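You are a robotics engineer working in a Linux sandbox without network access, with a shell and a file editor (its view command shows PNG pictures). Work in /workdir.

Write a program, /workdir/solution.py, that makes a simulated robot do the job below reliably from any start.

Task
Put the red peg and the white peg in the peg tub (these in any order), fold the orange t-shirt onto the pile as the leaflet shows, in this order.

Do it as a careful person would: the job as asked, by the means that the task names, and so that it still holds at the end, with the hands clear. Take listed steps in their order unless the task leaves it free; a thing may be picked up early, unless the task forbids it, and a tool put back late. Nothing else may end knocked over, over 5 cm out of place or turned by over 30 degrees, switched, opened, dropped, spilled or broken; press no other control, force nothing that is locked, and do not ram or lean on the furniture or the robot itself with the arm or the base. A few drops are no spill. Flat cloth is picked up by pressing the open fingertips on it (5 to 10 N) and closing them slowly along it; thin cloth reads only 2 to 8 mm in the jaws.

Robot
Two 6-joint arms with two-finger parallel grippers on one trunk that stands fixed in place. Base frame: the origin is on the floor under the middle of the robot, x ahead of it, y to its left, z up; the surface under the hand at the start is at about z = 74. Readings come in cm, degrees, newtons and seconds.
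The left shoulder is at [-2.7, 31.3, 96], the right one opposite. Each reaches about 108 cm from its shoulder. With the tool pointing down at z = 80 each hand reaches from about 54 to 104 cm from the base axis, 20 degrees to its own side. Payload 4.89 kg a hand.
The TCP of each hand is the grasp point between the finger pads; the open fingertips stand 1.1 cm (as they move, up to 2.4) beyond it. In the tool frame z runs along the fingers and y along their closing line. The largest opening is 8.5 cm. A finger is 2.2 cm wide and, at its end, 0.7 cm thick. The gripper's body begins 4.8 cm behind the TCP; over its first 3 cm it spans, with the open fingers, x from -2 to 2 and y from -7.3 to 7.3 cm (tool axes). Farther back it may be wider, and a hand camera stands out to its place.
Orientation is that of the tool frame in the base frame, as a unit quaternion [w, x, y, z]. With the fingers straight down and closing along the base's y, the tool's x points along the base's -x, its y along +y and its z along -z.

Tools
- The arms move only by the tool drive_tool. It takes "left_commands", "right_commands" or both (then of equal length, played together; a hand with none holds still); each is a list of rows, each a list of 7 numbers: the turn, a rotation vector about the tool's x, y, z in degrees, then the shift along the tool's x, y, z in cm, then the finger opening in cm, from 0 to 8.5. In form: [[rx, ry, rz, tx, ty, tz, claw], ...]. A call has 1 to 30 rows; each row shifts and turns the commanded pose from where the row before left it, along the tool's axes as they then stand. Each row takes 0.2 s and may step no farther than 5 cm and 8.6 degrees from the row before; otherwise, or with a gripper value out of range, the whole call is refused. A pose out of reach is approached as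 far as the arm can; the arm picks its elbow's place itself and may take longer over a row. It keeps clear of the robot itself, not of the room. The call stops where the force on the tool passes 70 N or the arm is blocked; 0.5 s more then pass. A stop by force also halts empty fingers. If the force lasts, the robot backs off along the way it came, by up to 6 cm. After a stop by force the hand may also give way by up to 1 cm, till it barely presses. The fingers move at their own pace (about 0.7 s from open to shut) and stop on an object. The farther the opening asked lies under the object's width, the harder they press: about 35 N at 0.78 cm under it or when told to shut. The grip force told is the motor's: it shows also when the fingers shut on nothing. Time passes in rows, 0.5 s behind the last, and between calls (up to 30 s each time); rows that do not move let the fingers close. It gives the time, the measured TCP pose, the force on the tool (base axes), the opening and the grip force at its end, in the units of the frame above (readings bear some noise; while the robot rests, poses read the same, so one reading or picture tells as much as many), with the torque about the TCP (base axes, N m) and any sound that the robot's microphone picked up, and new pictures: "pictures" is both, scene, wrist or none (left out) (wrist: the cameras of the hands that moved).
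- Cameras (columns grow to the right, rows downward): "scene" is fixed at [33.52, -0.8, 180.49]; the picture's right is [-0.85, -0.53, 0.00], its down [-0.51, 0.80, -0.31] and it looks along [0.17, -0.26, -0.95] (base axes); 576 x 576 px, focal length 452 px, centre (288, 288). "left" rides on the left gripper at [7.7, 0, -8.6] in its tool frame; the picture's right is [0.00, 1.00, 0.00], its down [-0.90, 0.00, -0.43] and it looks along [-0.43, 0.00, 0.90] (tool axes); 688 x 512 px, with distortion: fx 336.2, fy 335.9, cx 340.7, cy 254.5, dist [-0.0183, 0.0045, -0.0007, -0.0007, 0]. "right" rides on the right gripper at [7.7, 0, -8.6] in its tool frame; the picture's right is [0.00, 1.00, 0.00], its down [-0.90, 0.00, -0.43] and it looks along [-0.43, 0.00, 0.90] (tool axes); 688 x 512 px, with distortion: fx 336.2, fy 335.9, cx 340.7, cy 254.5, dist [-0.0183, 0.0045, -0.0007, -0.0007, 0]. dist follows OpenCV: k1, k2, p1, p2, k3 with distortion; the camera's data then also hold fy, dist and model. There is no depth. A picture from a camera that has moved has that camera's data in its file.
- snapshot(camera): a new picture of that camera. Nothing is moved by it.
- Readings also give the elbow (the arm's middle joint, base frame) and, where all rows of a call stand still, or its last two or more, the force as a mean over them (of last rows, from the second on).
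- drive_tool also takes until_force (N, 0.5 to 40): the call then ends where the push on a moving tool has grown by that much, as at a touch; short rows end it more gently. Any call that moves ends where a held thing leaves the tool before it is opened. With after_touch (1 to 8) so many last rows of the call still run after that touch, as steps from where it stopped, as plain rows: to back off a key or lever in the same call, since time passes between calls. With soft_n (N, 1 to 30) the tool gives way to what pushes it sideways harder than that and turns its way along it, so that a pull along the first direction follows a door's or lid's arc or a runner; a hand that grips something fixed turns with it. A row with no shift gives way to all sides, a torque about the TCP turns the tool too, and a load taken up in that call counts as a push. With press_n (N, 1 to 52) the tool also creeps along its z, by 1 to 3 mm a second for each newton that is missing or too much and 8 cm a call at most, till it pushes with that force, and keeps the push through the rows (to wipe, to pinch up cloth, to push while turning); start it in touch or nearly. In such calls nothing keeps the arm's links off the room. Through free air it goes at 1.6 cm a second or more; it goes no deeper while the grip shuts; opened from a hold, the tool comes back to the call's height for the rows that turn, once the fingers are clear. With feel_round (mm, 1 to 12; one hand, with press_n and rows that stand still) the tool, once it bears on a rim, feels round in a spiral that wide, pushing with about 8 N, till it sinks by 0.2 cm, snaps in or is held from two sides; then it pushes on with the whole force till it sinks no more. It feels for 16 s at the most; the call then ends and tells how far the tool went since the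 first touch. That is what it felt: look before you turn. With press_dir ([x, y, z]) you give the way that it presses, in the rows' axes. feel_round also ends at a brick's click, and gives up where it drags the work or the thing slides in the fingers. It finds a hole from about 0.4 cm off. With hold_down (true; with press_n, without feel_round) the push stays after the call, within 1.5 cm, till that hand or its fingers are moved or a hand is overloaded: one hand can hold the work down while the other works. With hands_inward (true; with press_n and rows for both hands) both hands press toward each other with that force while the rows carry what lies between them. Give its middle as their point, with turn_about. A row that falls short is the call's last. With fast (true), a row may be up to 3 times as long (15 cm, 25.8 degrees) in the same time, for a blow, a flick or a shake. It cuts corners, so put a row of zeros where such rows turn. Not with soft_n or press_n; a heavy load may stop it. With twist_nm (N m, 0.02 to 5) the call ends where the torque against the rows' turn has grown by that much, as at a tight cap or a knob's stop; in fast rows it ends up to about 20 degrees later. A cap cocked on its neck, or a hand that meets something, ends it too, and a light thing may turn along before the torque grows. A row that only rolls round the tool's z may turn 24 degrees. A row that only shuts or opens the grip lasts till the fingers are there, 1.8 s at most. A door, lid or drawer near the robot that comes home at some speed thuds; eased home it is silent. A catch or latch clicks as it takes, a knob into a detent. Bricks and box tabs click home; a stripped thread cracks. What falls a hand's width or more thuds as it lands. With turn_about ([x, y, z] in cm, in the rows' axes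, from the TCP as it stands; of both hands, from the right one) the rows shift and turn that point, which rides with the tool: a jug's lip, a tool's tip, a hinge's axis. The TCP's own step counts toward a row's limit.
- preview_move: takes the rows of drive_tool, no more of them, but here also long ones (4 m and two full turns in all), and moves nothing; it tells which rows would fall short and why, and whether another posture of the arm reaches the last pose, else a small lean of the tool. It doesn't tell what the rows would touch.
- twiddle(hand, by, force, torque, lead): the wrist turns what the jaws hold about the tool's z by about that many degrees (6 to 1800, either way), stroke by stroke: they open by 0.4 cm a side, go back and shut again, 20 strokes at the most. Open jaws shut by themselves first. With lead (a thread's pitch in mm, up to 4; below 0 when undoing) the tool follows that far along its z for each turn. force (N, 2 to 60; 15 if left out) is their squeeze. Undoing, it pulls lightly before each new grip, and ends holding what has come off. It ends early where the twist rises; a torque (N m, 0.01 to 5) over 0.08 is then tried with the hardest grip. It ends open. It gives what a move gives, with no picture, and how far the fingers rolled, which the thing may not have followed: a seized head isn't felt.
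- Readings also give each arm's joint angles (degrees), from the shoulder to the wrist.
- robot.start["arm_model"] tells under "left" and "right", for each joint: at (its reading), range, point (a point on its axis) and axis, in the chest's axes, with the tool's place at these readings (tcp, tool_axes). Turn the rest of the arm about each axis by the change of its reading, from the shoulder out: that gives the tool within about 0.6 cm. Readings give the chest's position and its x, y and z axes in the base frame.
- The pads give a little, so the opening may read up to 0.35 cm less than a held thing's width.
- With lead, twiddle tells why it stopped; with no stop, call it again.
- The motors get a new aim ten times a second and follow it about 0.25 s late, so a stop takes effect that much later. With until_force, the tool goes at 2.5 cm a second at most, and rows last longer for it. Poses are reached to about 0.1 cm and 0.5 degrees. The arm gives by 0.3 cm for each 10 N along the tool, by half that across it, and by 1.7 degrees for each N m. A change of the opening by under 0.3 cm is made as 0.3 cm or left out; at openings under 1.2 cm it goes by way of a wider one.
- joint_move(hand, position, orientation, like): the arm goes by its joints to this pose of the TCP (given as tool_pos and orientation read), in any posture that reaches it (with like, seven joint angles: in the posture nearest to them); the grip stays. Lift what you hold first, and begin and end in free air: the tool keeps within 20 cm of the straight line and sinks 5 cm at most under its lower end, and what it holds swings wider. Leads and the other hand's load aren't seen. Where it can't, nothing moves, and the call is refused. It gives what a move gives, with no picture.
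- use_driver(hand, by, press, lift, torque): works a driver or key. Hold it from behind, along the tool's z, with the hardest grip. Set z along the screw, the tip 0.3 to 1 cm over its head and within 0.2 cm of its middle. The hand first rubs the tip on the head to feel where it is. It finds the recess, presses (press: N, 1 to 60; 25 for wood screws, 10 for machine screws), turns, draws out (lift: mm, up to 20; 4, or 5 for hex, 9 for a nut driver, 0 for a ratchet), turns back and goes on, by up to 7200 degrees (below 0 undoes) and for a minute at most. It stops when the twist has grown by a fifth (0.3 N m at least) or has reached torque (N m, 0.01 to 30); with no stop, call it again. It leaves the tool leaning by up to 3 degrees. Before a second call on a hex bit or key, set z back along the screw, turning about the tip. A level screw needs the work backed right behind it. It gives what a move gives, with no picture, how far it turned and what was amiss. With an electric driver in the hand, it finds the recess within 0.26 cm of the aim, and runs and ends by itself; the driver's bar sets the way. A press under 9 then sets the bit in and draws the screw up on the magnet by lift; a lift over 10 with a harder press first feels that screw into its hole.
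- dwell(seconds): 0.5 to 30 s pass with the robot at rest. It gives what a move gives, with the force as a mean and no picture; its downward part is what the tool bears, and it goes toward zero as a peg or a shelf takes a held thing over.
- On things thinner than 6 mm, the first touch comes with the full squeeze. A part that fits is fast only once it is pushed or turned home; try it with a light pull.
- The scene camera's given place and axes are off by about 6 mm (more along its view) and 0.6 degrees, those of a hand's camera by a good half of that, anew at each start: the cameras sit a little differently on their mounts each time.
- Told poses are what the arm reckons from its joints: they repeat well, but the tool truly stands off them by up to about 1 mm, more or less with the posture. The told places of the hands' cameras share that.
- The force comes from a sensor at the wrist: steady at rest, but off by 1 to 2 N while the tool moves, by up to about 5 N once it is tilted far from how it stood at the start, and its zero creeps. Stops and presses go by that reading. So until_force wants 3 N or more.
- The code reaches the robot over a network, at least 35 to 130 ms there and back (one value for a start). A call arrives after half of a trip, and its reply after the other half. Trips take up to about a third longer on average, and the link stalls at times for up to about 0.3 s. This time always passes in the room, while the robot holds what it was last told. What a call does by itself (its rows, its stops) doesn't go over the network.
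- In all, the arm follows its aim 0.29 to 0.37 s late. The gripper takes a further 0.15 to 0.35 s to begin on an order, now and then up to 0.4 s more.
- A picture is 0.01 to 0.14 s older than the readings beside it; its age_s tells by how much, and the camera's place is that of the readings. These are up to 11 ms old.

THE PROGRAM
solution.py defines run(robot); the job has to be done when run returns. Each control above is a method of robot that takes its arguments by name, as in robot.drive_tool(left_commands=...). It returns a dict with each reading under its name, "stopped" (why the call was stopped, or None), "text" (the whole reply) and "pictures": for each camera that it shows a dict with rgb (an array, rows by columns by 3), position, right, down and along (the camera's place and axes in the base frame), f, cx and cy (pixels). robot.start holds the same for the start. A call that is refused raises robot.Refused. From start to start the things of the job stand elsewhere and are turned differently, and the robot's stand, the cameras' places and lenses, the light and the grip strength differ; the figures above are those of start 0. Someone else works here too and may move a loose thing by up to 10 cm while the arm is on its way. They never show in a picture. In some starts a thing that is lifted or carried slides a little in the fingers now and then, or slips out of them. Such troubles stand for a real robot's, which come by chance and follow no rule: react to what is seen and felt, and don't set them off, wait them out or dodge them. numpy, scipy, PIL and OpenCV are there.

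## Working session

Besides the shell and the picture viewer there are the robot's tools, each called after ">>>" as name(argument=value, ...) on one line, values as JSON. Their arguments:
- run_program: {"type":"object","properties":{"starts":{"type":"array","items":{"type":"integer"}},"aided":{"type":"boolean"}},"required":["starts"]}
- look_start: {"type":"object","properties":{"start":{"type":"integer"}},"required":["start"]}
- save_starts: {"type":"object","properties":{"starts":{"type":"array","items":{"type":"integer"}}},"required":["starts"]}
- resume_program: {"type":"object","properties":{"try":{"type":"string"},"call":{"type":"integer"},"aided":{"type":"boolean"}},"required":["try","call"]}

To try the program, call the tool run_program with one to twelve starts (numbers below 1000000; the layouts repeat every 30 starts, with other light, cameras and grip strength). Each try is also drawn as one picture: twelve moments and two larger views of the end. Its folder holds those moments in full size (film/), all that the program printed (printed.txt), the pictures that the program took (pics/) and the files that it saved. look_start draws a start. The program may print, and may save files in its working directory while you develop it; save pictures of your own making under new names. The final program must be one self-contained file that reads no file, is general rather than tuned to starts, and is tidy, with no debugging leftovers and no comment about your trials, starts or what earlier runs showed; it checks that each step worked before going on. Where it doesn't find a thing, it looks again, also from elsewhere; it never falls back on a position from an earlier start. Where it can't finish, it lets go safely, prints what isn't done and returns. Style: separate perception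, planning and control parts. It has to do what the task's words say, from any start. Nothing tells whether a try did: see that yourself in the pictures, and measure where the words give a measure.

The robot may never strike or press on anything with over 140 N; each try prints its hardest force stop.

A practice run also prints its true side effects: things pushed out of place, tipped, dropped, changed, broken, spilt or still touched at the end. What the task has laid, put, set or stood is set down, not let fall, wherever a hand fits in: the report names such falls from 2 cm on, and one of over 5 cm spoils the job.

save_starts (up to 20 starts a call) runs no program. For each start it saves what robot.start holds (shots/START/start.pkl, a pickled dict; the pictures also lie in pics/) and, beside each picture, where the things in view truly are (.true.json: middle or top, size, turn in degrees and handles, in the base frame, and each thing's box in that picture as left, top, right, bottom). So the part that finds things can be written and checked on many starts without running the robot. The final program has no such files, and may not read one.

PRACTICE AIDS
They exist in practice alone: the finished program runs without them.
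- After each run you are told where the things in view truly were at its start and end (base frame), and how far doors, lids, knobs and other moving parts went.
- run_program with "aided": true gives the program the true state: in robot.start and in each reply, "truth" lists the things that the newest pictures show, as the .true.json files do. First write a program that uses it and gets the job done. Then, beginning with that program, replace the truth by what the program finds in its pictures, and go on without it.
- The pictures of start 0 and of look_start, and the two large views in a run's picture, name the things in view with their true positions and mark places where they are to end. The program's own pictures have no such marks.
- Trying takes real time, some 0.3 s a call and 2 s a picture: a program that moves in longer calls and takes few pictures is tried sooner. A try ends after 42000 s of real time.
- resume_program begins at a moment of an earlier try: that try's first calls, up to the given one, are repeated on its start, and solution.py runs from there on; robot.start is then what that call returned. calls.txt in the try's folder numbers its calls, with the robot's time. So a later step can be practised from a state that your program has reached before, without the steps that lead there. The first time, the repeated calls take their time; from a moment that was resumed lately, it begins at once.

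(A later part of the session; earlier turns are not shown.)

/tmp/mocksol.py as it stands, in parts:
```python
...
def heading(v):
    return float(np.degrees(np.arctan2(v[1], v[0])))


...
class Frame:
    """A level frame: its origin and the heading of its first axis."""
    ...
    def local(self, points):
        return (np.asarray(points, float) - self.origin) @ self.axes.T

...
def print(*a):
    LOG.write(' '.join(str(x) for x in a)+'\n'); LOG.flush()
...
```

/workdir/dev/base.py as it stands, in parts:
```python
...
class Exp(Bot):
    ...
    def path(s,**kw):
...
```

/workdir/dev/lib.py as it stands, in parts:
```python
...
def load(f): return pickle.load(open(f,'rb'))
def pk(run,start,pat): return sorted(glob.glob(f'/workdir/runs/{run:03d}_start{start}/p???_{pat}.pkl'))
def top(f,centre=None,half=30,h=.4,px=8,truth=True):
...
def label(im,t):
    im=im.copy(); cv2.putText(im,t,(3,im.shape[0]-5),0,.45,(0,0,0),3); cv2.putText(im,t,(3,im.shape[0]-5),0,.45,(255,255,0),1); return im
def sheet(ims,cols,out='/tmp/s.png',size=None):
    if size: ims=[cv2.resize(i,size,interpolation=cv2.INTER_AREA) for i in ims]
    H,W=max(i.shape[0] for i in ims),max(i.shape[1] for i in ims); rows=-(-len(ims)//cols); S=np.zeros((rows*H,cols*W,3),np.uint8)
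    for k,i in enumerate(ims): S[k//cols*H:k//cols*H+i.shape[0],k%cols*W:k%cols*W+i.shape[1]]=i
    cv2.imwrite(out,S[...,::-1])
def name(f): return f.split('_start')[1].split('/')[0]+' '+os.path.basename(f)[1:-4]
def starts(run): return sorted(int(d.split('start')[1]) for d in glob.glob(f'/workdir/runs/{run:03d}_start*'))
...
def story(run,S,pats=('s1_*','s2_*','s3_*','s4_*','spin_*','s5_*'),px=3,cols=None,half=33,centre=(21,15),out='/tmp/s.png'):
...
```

```bash
cd /workdir; cat dev/lib.py; cat dev/instr.py; cat dev/ed.py; cat dev/mk.sh; cat /tmp/t5.py | head -60; sed -n 236,268p src/35_moves.py
```

```text
import sys,pickle,glob,os,numpy as np,cv2
sys.path.insert(0,'/workdir/dev')
src=''.join(open(f).read() for f in sorted(glob.glob('/workdir/src/[1-3]*.py')))
V={}
exec(compile(src,'src','exec'))
def load(f): return pickle.load(open(f,'rb'))
def pk(run,start,pat): return sorted(glob.glob(f'/workdir/runs/{run:03d}_start{start}/p???_{pat}.pkl'))
def top(f,centre=None,half=30,h=.4,px=8,truth=True):
    "ortho picture, a up, b left"
    p=load(f); T=p.get('truth',{}).get('orange t-shirt')
    if centre is None: centre=(23,25)
    global PIXEL; old=PIXEL; PIXEL=1/px
    v=TopView(dict(p,on_hand=False),centre,half,h); PIXEL=old
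    im=np.uint8(np.clip(v.rgb*v.seen[...,None],0,1)*255).copy()
    P=lambda q:(int((centre[1]+half-q[1])*px),int((centre[0]+half-q[0])*px))
    for k in range(-100,150,10):
        x,y=P((k,k)); cv2.line(im,(x,0),(x,5),(255,255,255)); cv2.line(im,(0,y),(5,y),(255,255,255))
        cv2.putText(im,str(k),(6,y+4),0,.3,(255,255,255)); cv2.putText(im,str(k),(x-6,14),0,.3,(255,255,255))
    if T and truth:
        for c,col in zip(T['own_corners']+[T['neck']],[(255,0,255),(0,0,255),(0,160,0),(0,255,255),(255,255,255)]): cv2.circle(im,P(c),2,col,-1)
    return im
def label(im,t):
    im=im.copy(); cv2.putText(im,t,(3,im.shape[0]-5),0,.45,(0,0,0),3); cv2.putText(im,t,(3,im.shape[0]-5),0,.45,(255,255,0),1); return im
def sheet(ims,cols,out='/tmp/s.png',size=None):
    if size: ims=[cv2.resize(i,size,interpolation=cv2.INTER_AREA) for i in ims]
    H,W=max(i.shape[0] for i in ims),max(i.shape[1] for i in ims); rows=-(-len(ims)//cols); S=np.zeros((rows*H,cols*W,3),np.uint8)
    for k,i in enumerate(ims): S[k//cols*H:k//cols*H+i.shape[0],k%cols*W:k%cols*W+i.shape[1]]=i
    cv2.imwrite(out,S[...,::-1])
def name(f): return f.split('_start')[1].split('/')[0]+' '+os.path.basename(f)[1:-4]
def starts(run): return sorted(int(d.split('start')[1]) for d in glob.glob(f'/workdir/runs/{run:03d}_start*'))
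def stage(run,pat,cols=4,S=None,**k): sheet([label(top(f,**k),name(f)) for s in S or starts(run) for f in pk(run,s,pat)],cols)
def raw(files,cols=4,size=(430,320),crop=None):
    ims=[]
    for f in files:
        im=load(f)['rgb']
        if crop: im=im[crop[1]:crop[3],crop[0]:crop[2]]
        ims.append(label(cv2.resize(im,size,interpolation=cv2.INTER_AREA),name(f)))
    sheet(ims,cols)
def story(run,S,pats=('s1_*','s2_*','s3_*','s4_*','spin_*','s5_*'),px=3,cols=None,half=33,centre=(21,15),out='/tmp/s.png'):
    "one row per start: every overview picture in which the shirt has changed"
    rows=[]
    for s in S:
        fs=sorted(f for p in pats for f in pk(run,s,p)); row=[]; last=None
        for f in fs:
            p=load(f); T=p['truth'].get('orange t-shirt')
            if T is None: continue
            key=np.round(np.array(T['own_corners']),0)
            if last is not None and np.abs(key-last).max()<1.5: row.pop()
            last=key; row.append(label(top(f,centre=centre,half=half,px=px,h=.5 if T['centre'][2]<3 else 5),name(f).replace('_left','').replace('_right','')))
        rows.append(row)
    n=cols or max(map(len,rows)); ims=[]
    for r in rows: ims+=r+[np.zeros_like(rows[0][0])]*(-len(r)%n)
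    sheet(ims,n,out)


# ---- dev only
import time, pickle, traceback
LOG=open('log.txt','w'); T0=time.time()
def print(*a):
    LOG.write(' '.join(str(x) for x in a)+'\n'); LOG.flush()
def r1(x): return np.round(np.array(x,float),1).tolist()
CAP=30000
class Cap(Exception): pass
_drive=Hands.drive
def drive(s,rows,**how):
    st=_drive(s,rows,**how); S=s.spots(rows)
    print(f"  t={s.reading['time']:.1f} real={time.time()-T0:.0f} n={len(next(iter(rows.values())))} {how or ''} {'STOP '+str(st) if st else ''}",*[f"{h[0]}:{r1(S[h])} w={s.width(h)} F={s.reading[h+'_wrist_force']}" for h in rows])
    if time.time()-T0>CAP and not MOCK: raise Cap()
    return st
Hands.drive=drive
NPIC=[0]; TRUTH={}; TAG=['survey']; V={}
SHORT={'stowing the pegs':'peg','spreading the sleeves':'s1','laying the shirt flat':'s2','folding a side in':'s3','folding the hem up':'s4','turning the shirt over':'s5','tucking a side in':'s3t','squaring the shirt':'s6'}
def picture(s,camera,name=''):
    r=s.robot.snapshot(camera=camera); p=dict(r['pictures'][camera])
    p.update({axis:s.frame.direction(p[axis]) for axis in ('right','down','along')},position=s.frame.place(p['position']),on_hand=camera in HANDS)
    tr={}
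    for o in r.get('truth') or []:
        d={k:(s.frame.place(v) if k in('centre','neck','top') else [s.frame.place(c) for c in v] if k.endswith('corners') else v-s.frame.angle if k=='yaw' else v) for k,v in o.items()}
        n=o['name']
        if 'centre' not in o: n+=' top'
        elif n.startswith('folded'): n='pile' if o['centre'][2]>76 else 'pile0'
        tr[n]=d
    TRUTH.update(tr); NPIC[0]+=1; name=SHORT.get(TAG[0],TAG[0])+name; print('   picture',NPIC[0],name,camera)
    if 'orange t-shirt' in tr and name[0]=='s' and name!='survey': print('   truth',name,{k:(r1(v) if k!='lies_open' else v) for k,v in tr['orange t-shirt'].items() if k not in('name','box')})
    if not MOCK: pickle.dump(dict(p,truth=tr,frame=(s.frame.origin,s.frame.angle),time=r.get('time'),spots=s.spots()),open(f'p{NPIC[0]:03d}_{name}_{camera}.pkl','wb'))
    return p
Hands.picture=picture; MOCK=[]
def hook(cls,name):
    def deco(f):
        old=getattr(cls,name); setattr(cls,name,lambda s,*a,**k:f(old,s,*a,**k))
    return deco
@hook(Hands,'can_follow')
def _(old,s,legs):
    pm=s.robot.preview_move; said=[]
    class R:
        Refused=s.robot.Refused
        def preview_move(_,**k):
            try: r=pm(**k)
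            except R.Refused as e: print('   PREVIEW refused',e); raise
            if 'every row is in reach' not in r['text']: print('   PREVIEW',r['text'][:700])
            return r
    robot,s.robot=s.robot,R()
    try: return old(s,legs)
    finally: s.robot=robot
@hook(Router,'best_plan')
def _(old,s,start,moves):
    t=time.time(); p=old(s,start,moves)
    print('   plan',SHORT.get(TAG[0],TAG[0]),s.gap,*(('cost',round(p.cost,1),'pen',round(p.move.penalty,1),{h[0]:r1([*k.point,k.closing]) for h,k in p.move.holds.items()},'to',r1([*p.move.result.frame.origin,p.move.result.frame.angle])) if p else ('NONE',)),f'{time.time()-t:.1f}s'); LAST[0]=p or LAST[0]; return p
LAST=[None]
@hook(Job,'approach')
def _(old,s,moves):
    p=old(s,moves); LAST[0]=p
    if MOCK: MOCK[0].planned(p,s)
    return p
@hook(Hands,'pinch')
def _(old,s,hands,harder):
    if V.get('pics',1) and not MOCK:
        for h in hands: s.picture(h,'x0')
    ok=old(s,hands,harder)
    if V.get('pics',1) and not MOCK:
        for h in hands: s.picture(h,'x1')
    return ok
@hook(Hands,'let_go')
def _(old,s,hands,opening,rise):
    if V.get('pics',1) and not MOCK and TAG[0][:4]!='stow':
        for h in hands: s.picture(h,'x2')
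    old(s,hands,opening,rise)
    if MOCK: MOCK[0].done(LAST[0],s)
@hook(Hands,'follow')
def _(old,s,tracks,*a,**k):
    r=old(s,tracks,*a,**k)
    if not MOCK and LAST[0] and tracks is LAST[0].legs.get('swing'): s.picture('scene','swing')
    return r
_lb=left_behind
def left_behind(*a):
    r=0 if MOCK else _lb(*a); print('   LEFT BEHIND',round(r,1)); return r
_sw=strip_width
def strip_width(*a):
    r=np.nan if MOCK else _sw(*a); print('STRIP',round(r,1)); return r
_cs=collar_shift
def collar_shift(pics,collar):
    r=None if MOCK else _cs(pics,collar); print('AIM',r1(collar.origin),r1(collar.angle),'shift',r is not None and r1(r)); return r
@hook(Job,'measure')
def _(old,s,*a,**k):
    o=old(s,*a,**k); r,l=extents(o.points,0,np.arange(2,o.length-1,4.))
    print('MEAS',SHORT.get(TAG[0],TAG[0]),r1(o.frame.origin),round(o.frame.angle,1),'len',r1(o.length),'\n     left',r1(l),'\n     right',r1(r)); return o
@hook(Outline,'head_for_neck')
def _(old,s):
    a=s.frame.angle; o=old(s); print('NECK',r1(o.frame.origin),round(o.frame.angle,1),'turn',round(o.frame.angle-a,1)); return o
@hook(Job,'see_packet')
def _(old,s):
    k,o=old(s); P=s.boxes['pile']; st=np.arange(2,o.length-1,4.); W=s.place.frame
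    print('MEAS',SHORT.get(TAG[0],TAG[0]),'up',k.face_up,'floor',k.floor,'at',r1(o.middle.origin),r1(o.frame.angle),'off goal',r1(W.local(o.middle.origin)),r1(wrap(o.frame.angle-W.angle)),'len',r1(o.length),'tips',r1(k.tips),*(['misfit',r1(edge_misfit(o,P)),faults(o,P)] if k.floor else []),'\n     left',r1(o.edge(1,st)),'\n     right',r1(-o.edge(-1,st))); return k,o
@hook(Job,'see_pile')
def _(old,s):
    p=old(s); print('PILE',r1(p.frame.origin),r1(p.frame.angle),r1(2*p.half),'true',*([r1(TRUTH['pile']['centre']),r1(wrap(TRUTH['pile']['yaw']+90,180))] if 'pile' in TRUTH else [])); return p
@hook(Job,'see_pegs')
def _(old,s,cs):
    r=old(s,cs)
    for c,(p,f) in r.items(): T=TRUTH.get(c+' peg'); print('PEG',c,r1(p.origin),r1(p.angle),f,'true',*([r1(T['centre']),r1(T['yaw'])] if T else []))
    return r
@hook(Job,'survey')
def _(old,s):
    old(s); k=min(LAY,key=lambda k:np.linalg.norm(s.hands.frame.outer(s.place.frame.origin)-LAY[k][3])+np.linalg.norm(s.hands.frame.outer(s.pile_place)-LAY[k][4]))
    V.update(VAR.get(k,{})); print('LAYOUT',k,V,'frame',r1(s.hands.frame.angle),'arms',[r1(a.base[:2]) for a in s.arms.values()])
_run=run
def run(robot):
    try: _run(robot)
    except Cap: print('CAPPED')
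    except Exception: print(traceback.format_exc())
    print('END')
@hook(Router,'plan')
def _(old,s,start,move,*a):
    p=old(s,start,move,*a)
    if V.get('verbose'): print('      try',SHORT.get(TAG[0],TAG[0]),round(move.penalty,1),{h[0]:r1([*k.point,k.closing]) for h,k in move.holds.items()},p and round(p.cost,1))
    return p
@hook(Router,'plan')
def _(old,s,start,move,*a):
    p=old(s,start,move,*a)
    if V.get('why')==SHORT.get(TAG[0]) and p is None:
        legs=s.refined(move)
        for hand,hold in move.holds.items():
            keys=[hold.key(hold.hover,.5),hold.key(0,30)]+[k for l in legs.values() for k in l[hand]]
            for q in (90,-90):
                b=s.arms[hand].bearing(hold.point); y=b+wrap(hold.closing+q-b)
                print('        why',round(move.penalty,1),hand,round(y),[len(s.options(hand,k,y+k.turn).spots) for k in keys])
    return p

_repeat=Job.repeat
def repeat(name,*a,**k):
    TAG[0]=name; return _repeat(name,*a,**k)
Job.repeat=staticmethod(repeat)
@hook(Job,'open_heap')
def _(old,s,p):
    TAG[0]='spreading the sleeves'
    try: return old(s,p)
    finally: pass
_hm=hem_moves
def hem_moves(*a):
    TAG[0]='laying the shirt flat'; return _hm(*a)
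def sub(f,a,b,n=1):
    s=open(f).read(); assert s.count(a)>=1,(f,a); open(f,'w').write(s.replace(a,b) if n==0 else s.replace(a,b,n))
def between(f,a,b,new):
    s=open(f).read(); i=s.index(a); j=s.index(b,i) if b else len(s); open(f,'w').write(s[:i]+new+s[j:])
G,P,R,M,C,J=['/workdir/src/'+x for x in ('10_geometry.py','20_perception.py','30_routes.py','35_moves.py','40_control.py','50_job.py')]
I='/workdir/dev/instr.py'
cd /workdir
python3 -c "
import pickle
L=pickle.load(open('dev/layouts.pkl','rb'))
print('LAY=',{k:(float(v['th']),round(float(v['a0']),1),round(float(v['b0']),1),v['T']['orange t-shirt']['centre'][:2],v['T']['pile']['centre'][:2],v['T']['pile']['yaw']) for k,v in L.items()})" > /tmp/lay.py
cat src/[1-5]*.py dev/instr.py /tmp/lay.py dev/var.py "$@" > ${OUT:-solution.py}
from lib import *
import re
for run in (14,15,16):
  for s in starts(run):
    hi=lambda pat,h:[f for f in pk(run,s,pat) if 'scene' not in f and load(f)['spots'][f.split('_')[-1][:-4]][2]>h and load(f)['spots'][f.split('_')[-1][:-4]][0]<50]
    s2,s3,s4=hi('s2_*',22),hi('s3_*',22),hi('s4_*',25)
    if not(s2 and s3 and s4): continue
    out=[]
    T0=load(s2[-1])['truth'].get('orange t-shirt')
    for k,f in enumerate((s3[0],s4[0])):
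        p=load(f); T=p['truth'].get('orange t-shirt')
        if T is None: continue
        pts=find_shirt(p,np.mean(T['corners'],0)[:2],.5)
        if pts is None: continue
        neck=np.array(T['neck'][:2])
        if k==0:
            ang=heading(neck-(np.array(T['own_corners'][1][:2])))
            ang+=np.degrees(np.arcsin(15.3/np.linalg.norm(neck-T['own_corners'][1][:2])))
        else: ang=Outline(pts,0,35).frame.angle
        F=Frame(neck,ang); r,l=extents(F.local(pts),0,np.array([-4,-8,-14,-22,-30,-38.]))
        out+=[f'ang {ang:5.1f}','R',np.round(-r,1)]+(['L',np.round(l,1)] if k else [f"moved {T0['neck'][1]-neck[1]:5.1f} {T0['own_corners'][1][1]-T['own_corners'][1][1]:5.1f}"])
    print(run,s,s%30,*out)
        for hand, (tip, station) in zip(HANDS, tips):
            opening = min(8.4, tip + 1.1 - hang)
            height = packet.floor + 0.3 + (opening / 2 + 0.7) * np.sin(np.radians(tilt))
            holds[hand] = Hold(start.outer([hang + opening / 2, station]), height, start.angle, opening, slack, tilt, True,
                               force=12, least=0.3, sweeps=True)
            keys[hand] = carry_keys(start, end, hang, (packet.floor, goal.floor), station, twist, flip)
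        yield Move(holds, {'carry': {hand: keys[hand][:-5] for hand in HANDS},
                           'lay': {hand: keys[hand][-5:] for hand in HANDS},
                           'wipe': wiped(keys, 6.5 * towards(end.angle), -0.3)},
                   Place(goal.frame, 18, goal.floor + PACKET_HEIGHT), penalty, release=4.6)


def halfway_places(packet, arms, things):
    """Frames on the table for the folded shirt, turned about a quarter to either side, the easiest to reach first."""
    half = np.array([packet.length / 2, 10])
    rim = np.array([(x, y) for x in (-1, 0, 1, 1.45) for y in (-1, 0, 1)]) * half
    found = []
    for angle in arms['left'].ahead + np.array([75, 90, 105, -75, -90, -105]):
        options = []
        for middle in product(np.arange(12., 31, 2), np.arange(10., 41, 2)):
            frame = Frame(np.array(middle), angle)
            points = frame.outer(rim)
            if points[:, 0].min() > 2 and all(thing.distance(points).min() > 3 for thing in things):
                reach = np.array([arm.distance(point) for arm in arms.values() for point in points[[0, 2, 6, 8]]])
                effort = np.sum(np.maximum(0, reach - 80) ** 2) + np.sum(np.maximum(0, 52 - reach) ** 2)
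                options.append((effort + 0.05 * np.sum((frame.origin - packet.frame.origin) ** 2), frame))
        found += sorted(options, key=lambda option: option[0])[:1]
    return [frame for _, frame in sorted(found, key=lambda option: option[0])]


def edge_misfit(packet, pile):
    """How far an edge of the packet lies off that of the pile at most."""
    points = pile.frame.local(packet.frame.outer(packet.points))
```

```bash
cd /workdir; cat > /tmp/a1.py <<'E'
from lib import *
story(17,[270,272,273,274,275,276],pats=('s2_*','s3_*','s4_*','s5_*','s6_*'),px=3,cols=8,half=33,centre=(21,15),out='/tmp/s.png')
story(17,[277,278,279,280,281],pats=('s2_*','s3_*','s4_*','s5_*','s6_*'),px=3,cols=8,half=33,centre=(21,15),out='/tmp/s2.png')
E
dev/py /tmp/a1.py; ls runs/017_start275 | tail -30
```

```text
p047_s3_left.pkl
p048_s3_right.pkl
p049_s3x2_left.pkl
p050_s3x2_right.pkl
p051_s3_left.pkl
p052_s4_left.pkl
p053_s4x0_left.pkl
p054_s4x0_right.pkl
p055_s4x1_left.pkl
p056_s4x1_right.pkl
p057_s4_left.pkl
p058_s4_right.pkl
p059_s4x2_left.pkl
p060_s4x2_right.pkl
p061_s4_left.pkl
p062_s4_right.pkl
p063_s5_left.pkl
p064_s5x0_left.pkl
p065_s5x0_right.pkl
p066_s5x1_left.pkl
p067_s5x1_right.pkl
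p068_s5_left.pkl
p069_s5_right.pkl
p070_s5x2_left.pkl
p071_s5x2_right.pkl
p072_s5_left.pkl
p073_s5_left.pkl
pics
printed.txt
solution.py
```

View /tmp/s.png

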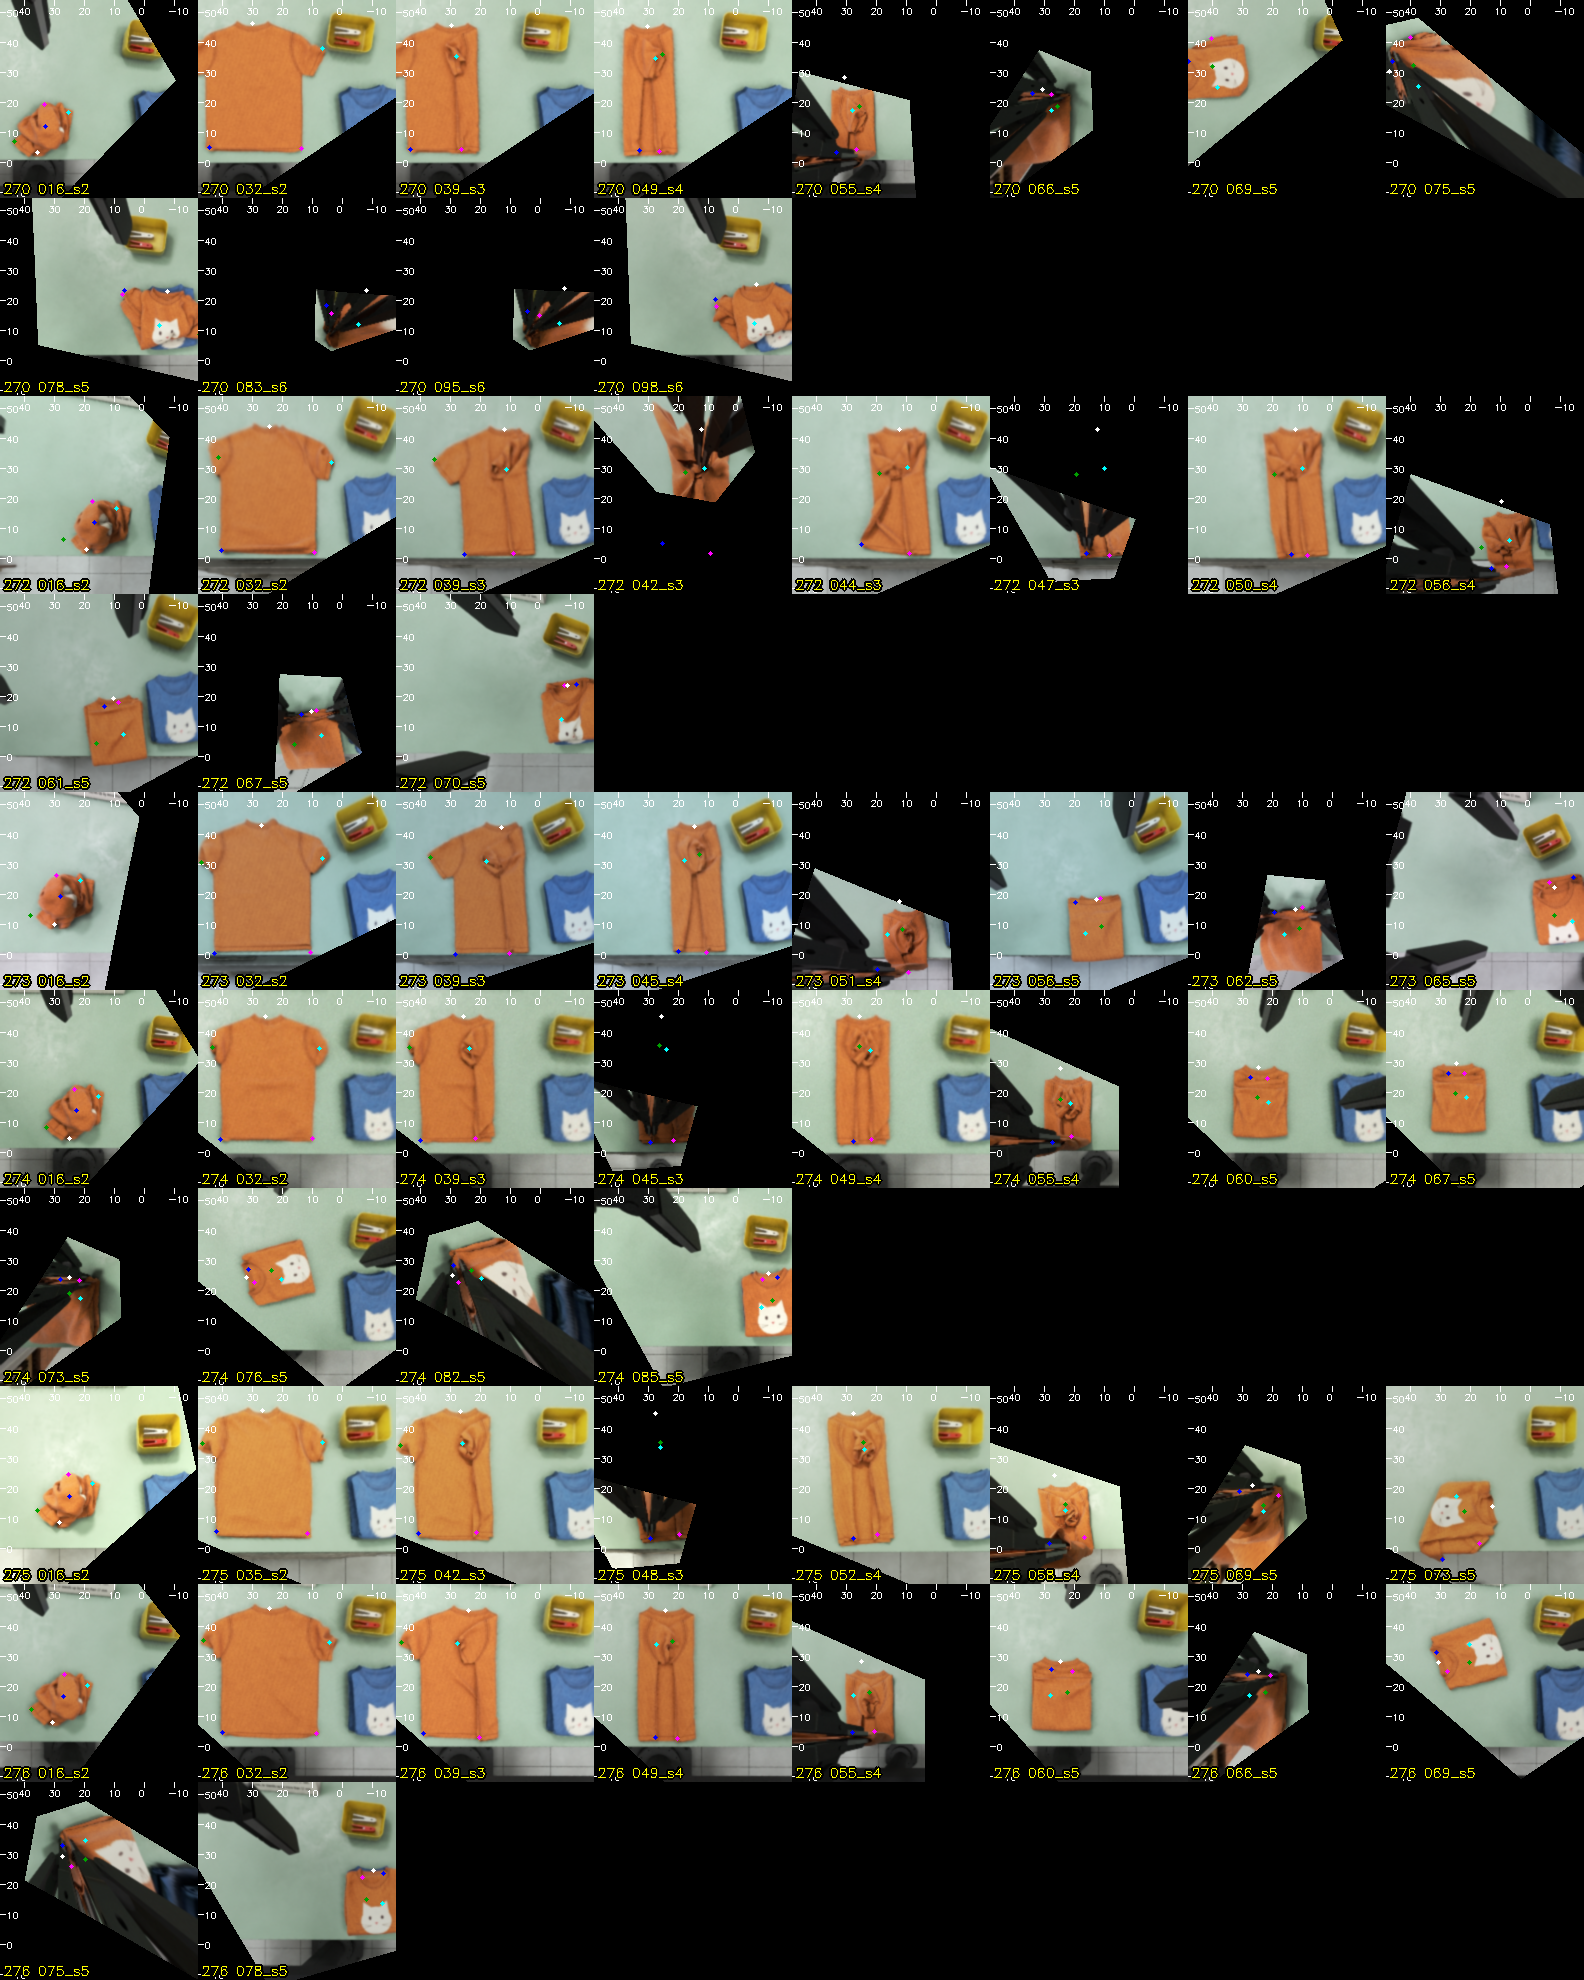

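View /tmp/s2.png

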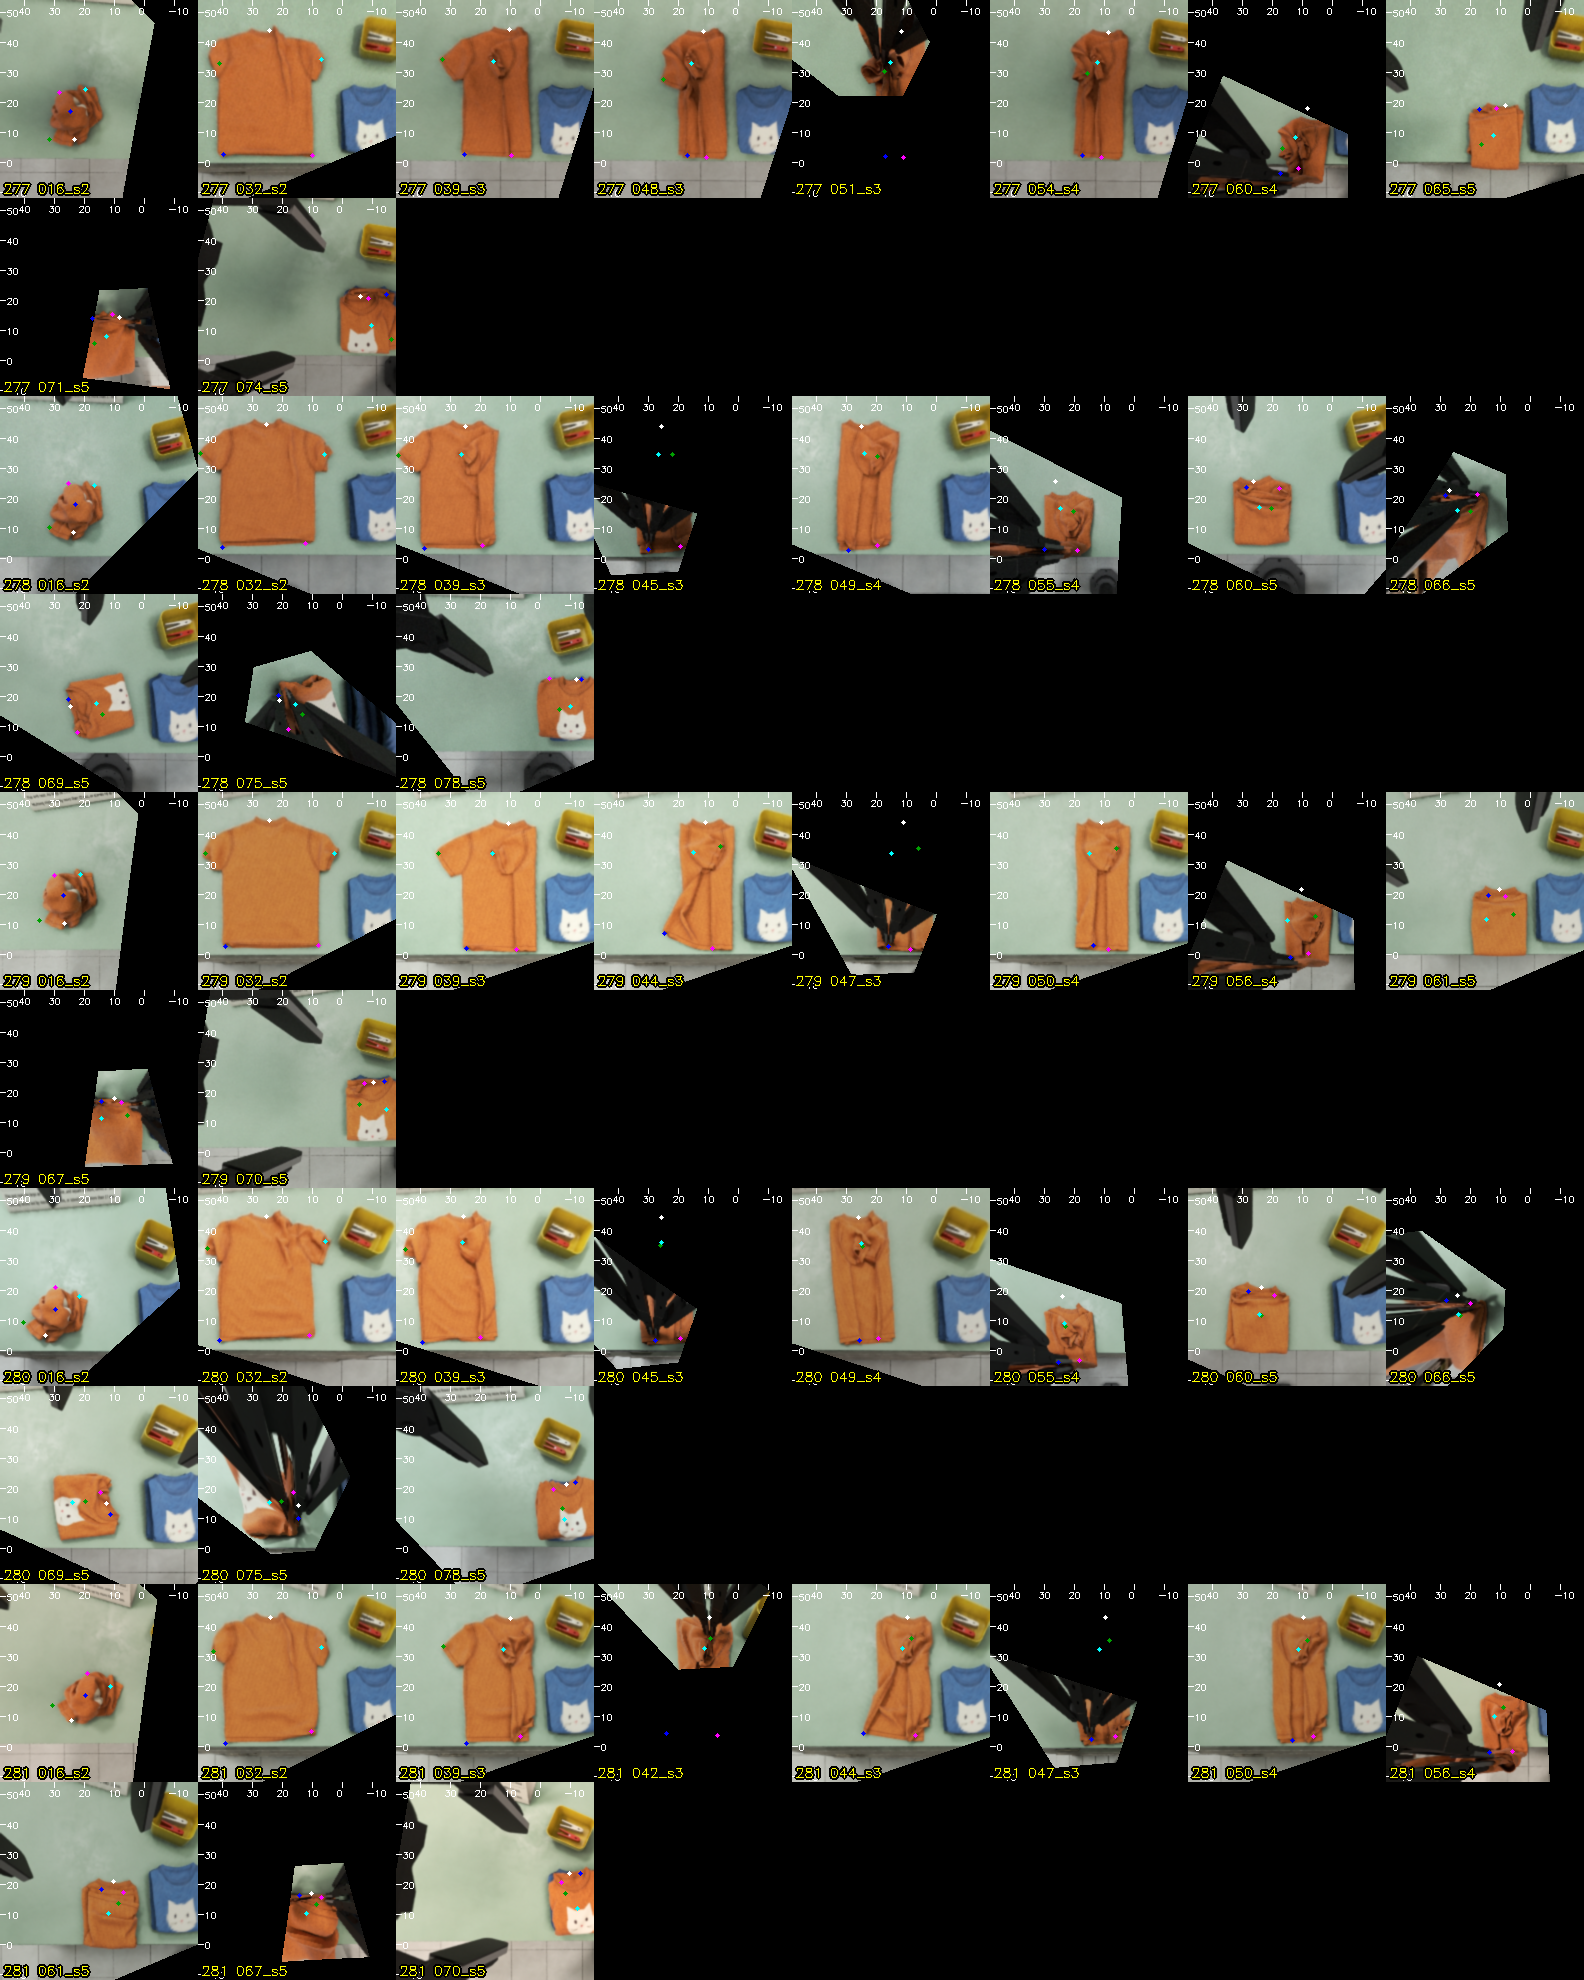

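```bash
cd /workdir; cat > /tmp/a2.py <<'E'
from lib import *
ims=[]
for s in starts(17):
    fs=[f for f in pk(17,s,'s[56]_*') if load(f)['spots'][f.split('_')[-1][:-4]][2]>25]
    if not fs: continue
    f=fs[-1]; T=load(f)['truth']; sh=T.get('orange t-shirt'); P=T.get('pile') or T.get('pile0')
    c=sh['centre'][:2]
    im=top(f,centre=c,half=17,h=5.5 if sh['centre'][2]>3 else 1,px=13)
    ims.append(label(im,name(f)+f" top {sh['top_z']}"))
sheet(ims,4)
E
dev/py /tmp/a2.py
cat > /tmp/a3.py <<'E'
from lib import *
import sys
for run in (16,17):
  for s in starts(run):
    x0=pk(run,s,'s[56]x0_*'); x1=pk(run,s,'s[56]x1_*'); x2=pk(run,s,'s[56]x2_*')
    for f in x0:
        p=load(f); h=f.split('_')[-1][:-4]
        if h!='left': continue
        T=p['truth'].get('orange t-shirt')
        if T is None: continue
        n=int(os.path.basename(f)[1:4])
        g=[g for g in x1 if int(os.path.basename(g)[1:4])>n][0]; q=load(g); U=q['truth'].get('orange t-shirt')
        L,R=q['spots']['left'][:2],q['spots']['right'][:2]
        mid=(L+R)/2; ang=heading(L-R)-90
        F=Frame(mid,ang)
        if F.local(np.array(T['centre'][:2]))[0]>0: F=Frame(mid,ang+180)
        r=lambda x:np.round(F.local(np.array(x)[...,:2]),1).tolist()
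        print(run,s,n,'z',round(q['spots']['left'][2],1),'before hem',r(T['own_corners'][:2]),'neck',r(T['neck']),'| after',U and r(U['own_corners'][:2]),U and r(U['neck']))
E
dev/py /tmp/a3.py
```

```text
16 243 57 z 0.5 before hem [[0.1, -4.9], [3.3, 7.2]] neck [5.9, 2.4] | after [[-1.0, -5.2], [0.1, 7.4]] [0.9, 2.4]
16 243 72 z 4.6 before hem [[-13.5, -10.8], [2.5, -10.3]] neck [5.2, -6.4] | after [[-13.6, -10.6], [2.0, -9.8]] [0.2, -6.1]
16 245 67 z 0.6 before hem [[4.2, -4.4], [4.2, 3.8]] neck [5.0, 0.5] | after [[0.3, -4.4], [1.5, 4.1]] [2.3, 1.2]Traceback (most recent call last):
  File "/tmp/a3.py", line 12, in <module>
    g=[g for g in x1 if int(os.path.basename(g)[1:4])>n][0]; q=load(g); U=q['truth'].get('orange t-shirt')
      ~~~~~~~~~~~~~~~~~~~~~~~~~~~~~~~~~~~~~~~~~~~~~~~~~~^^^
IndexError: list index out of range
```

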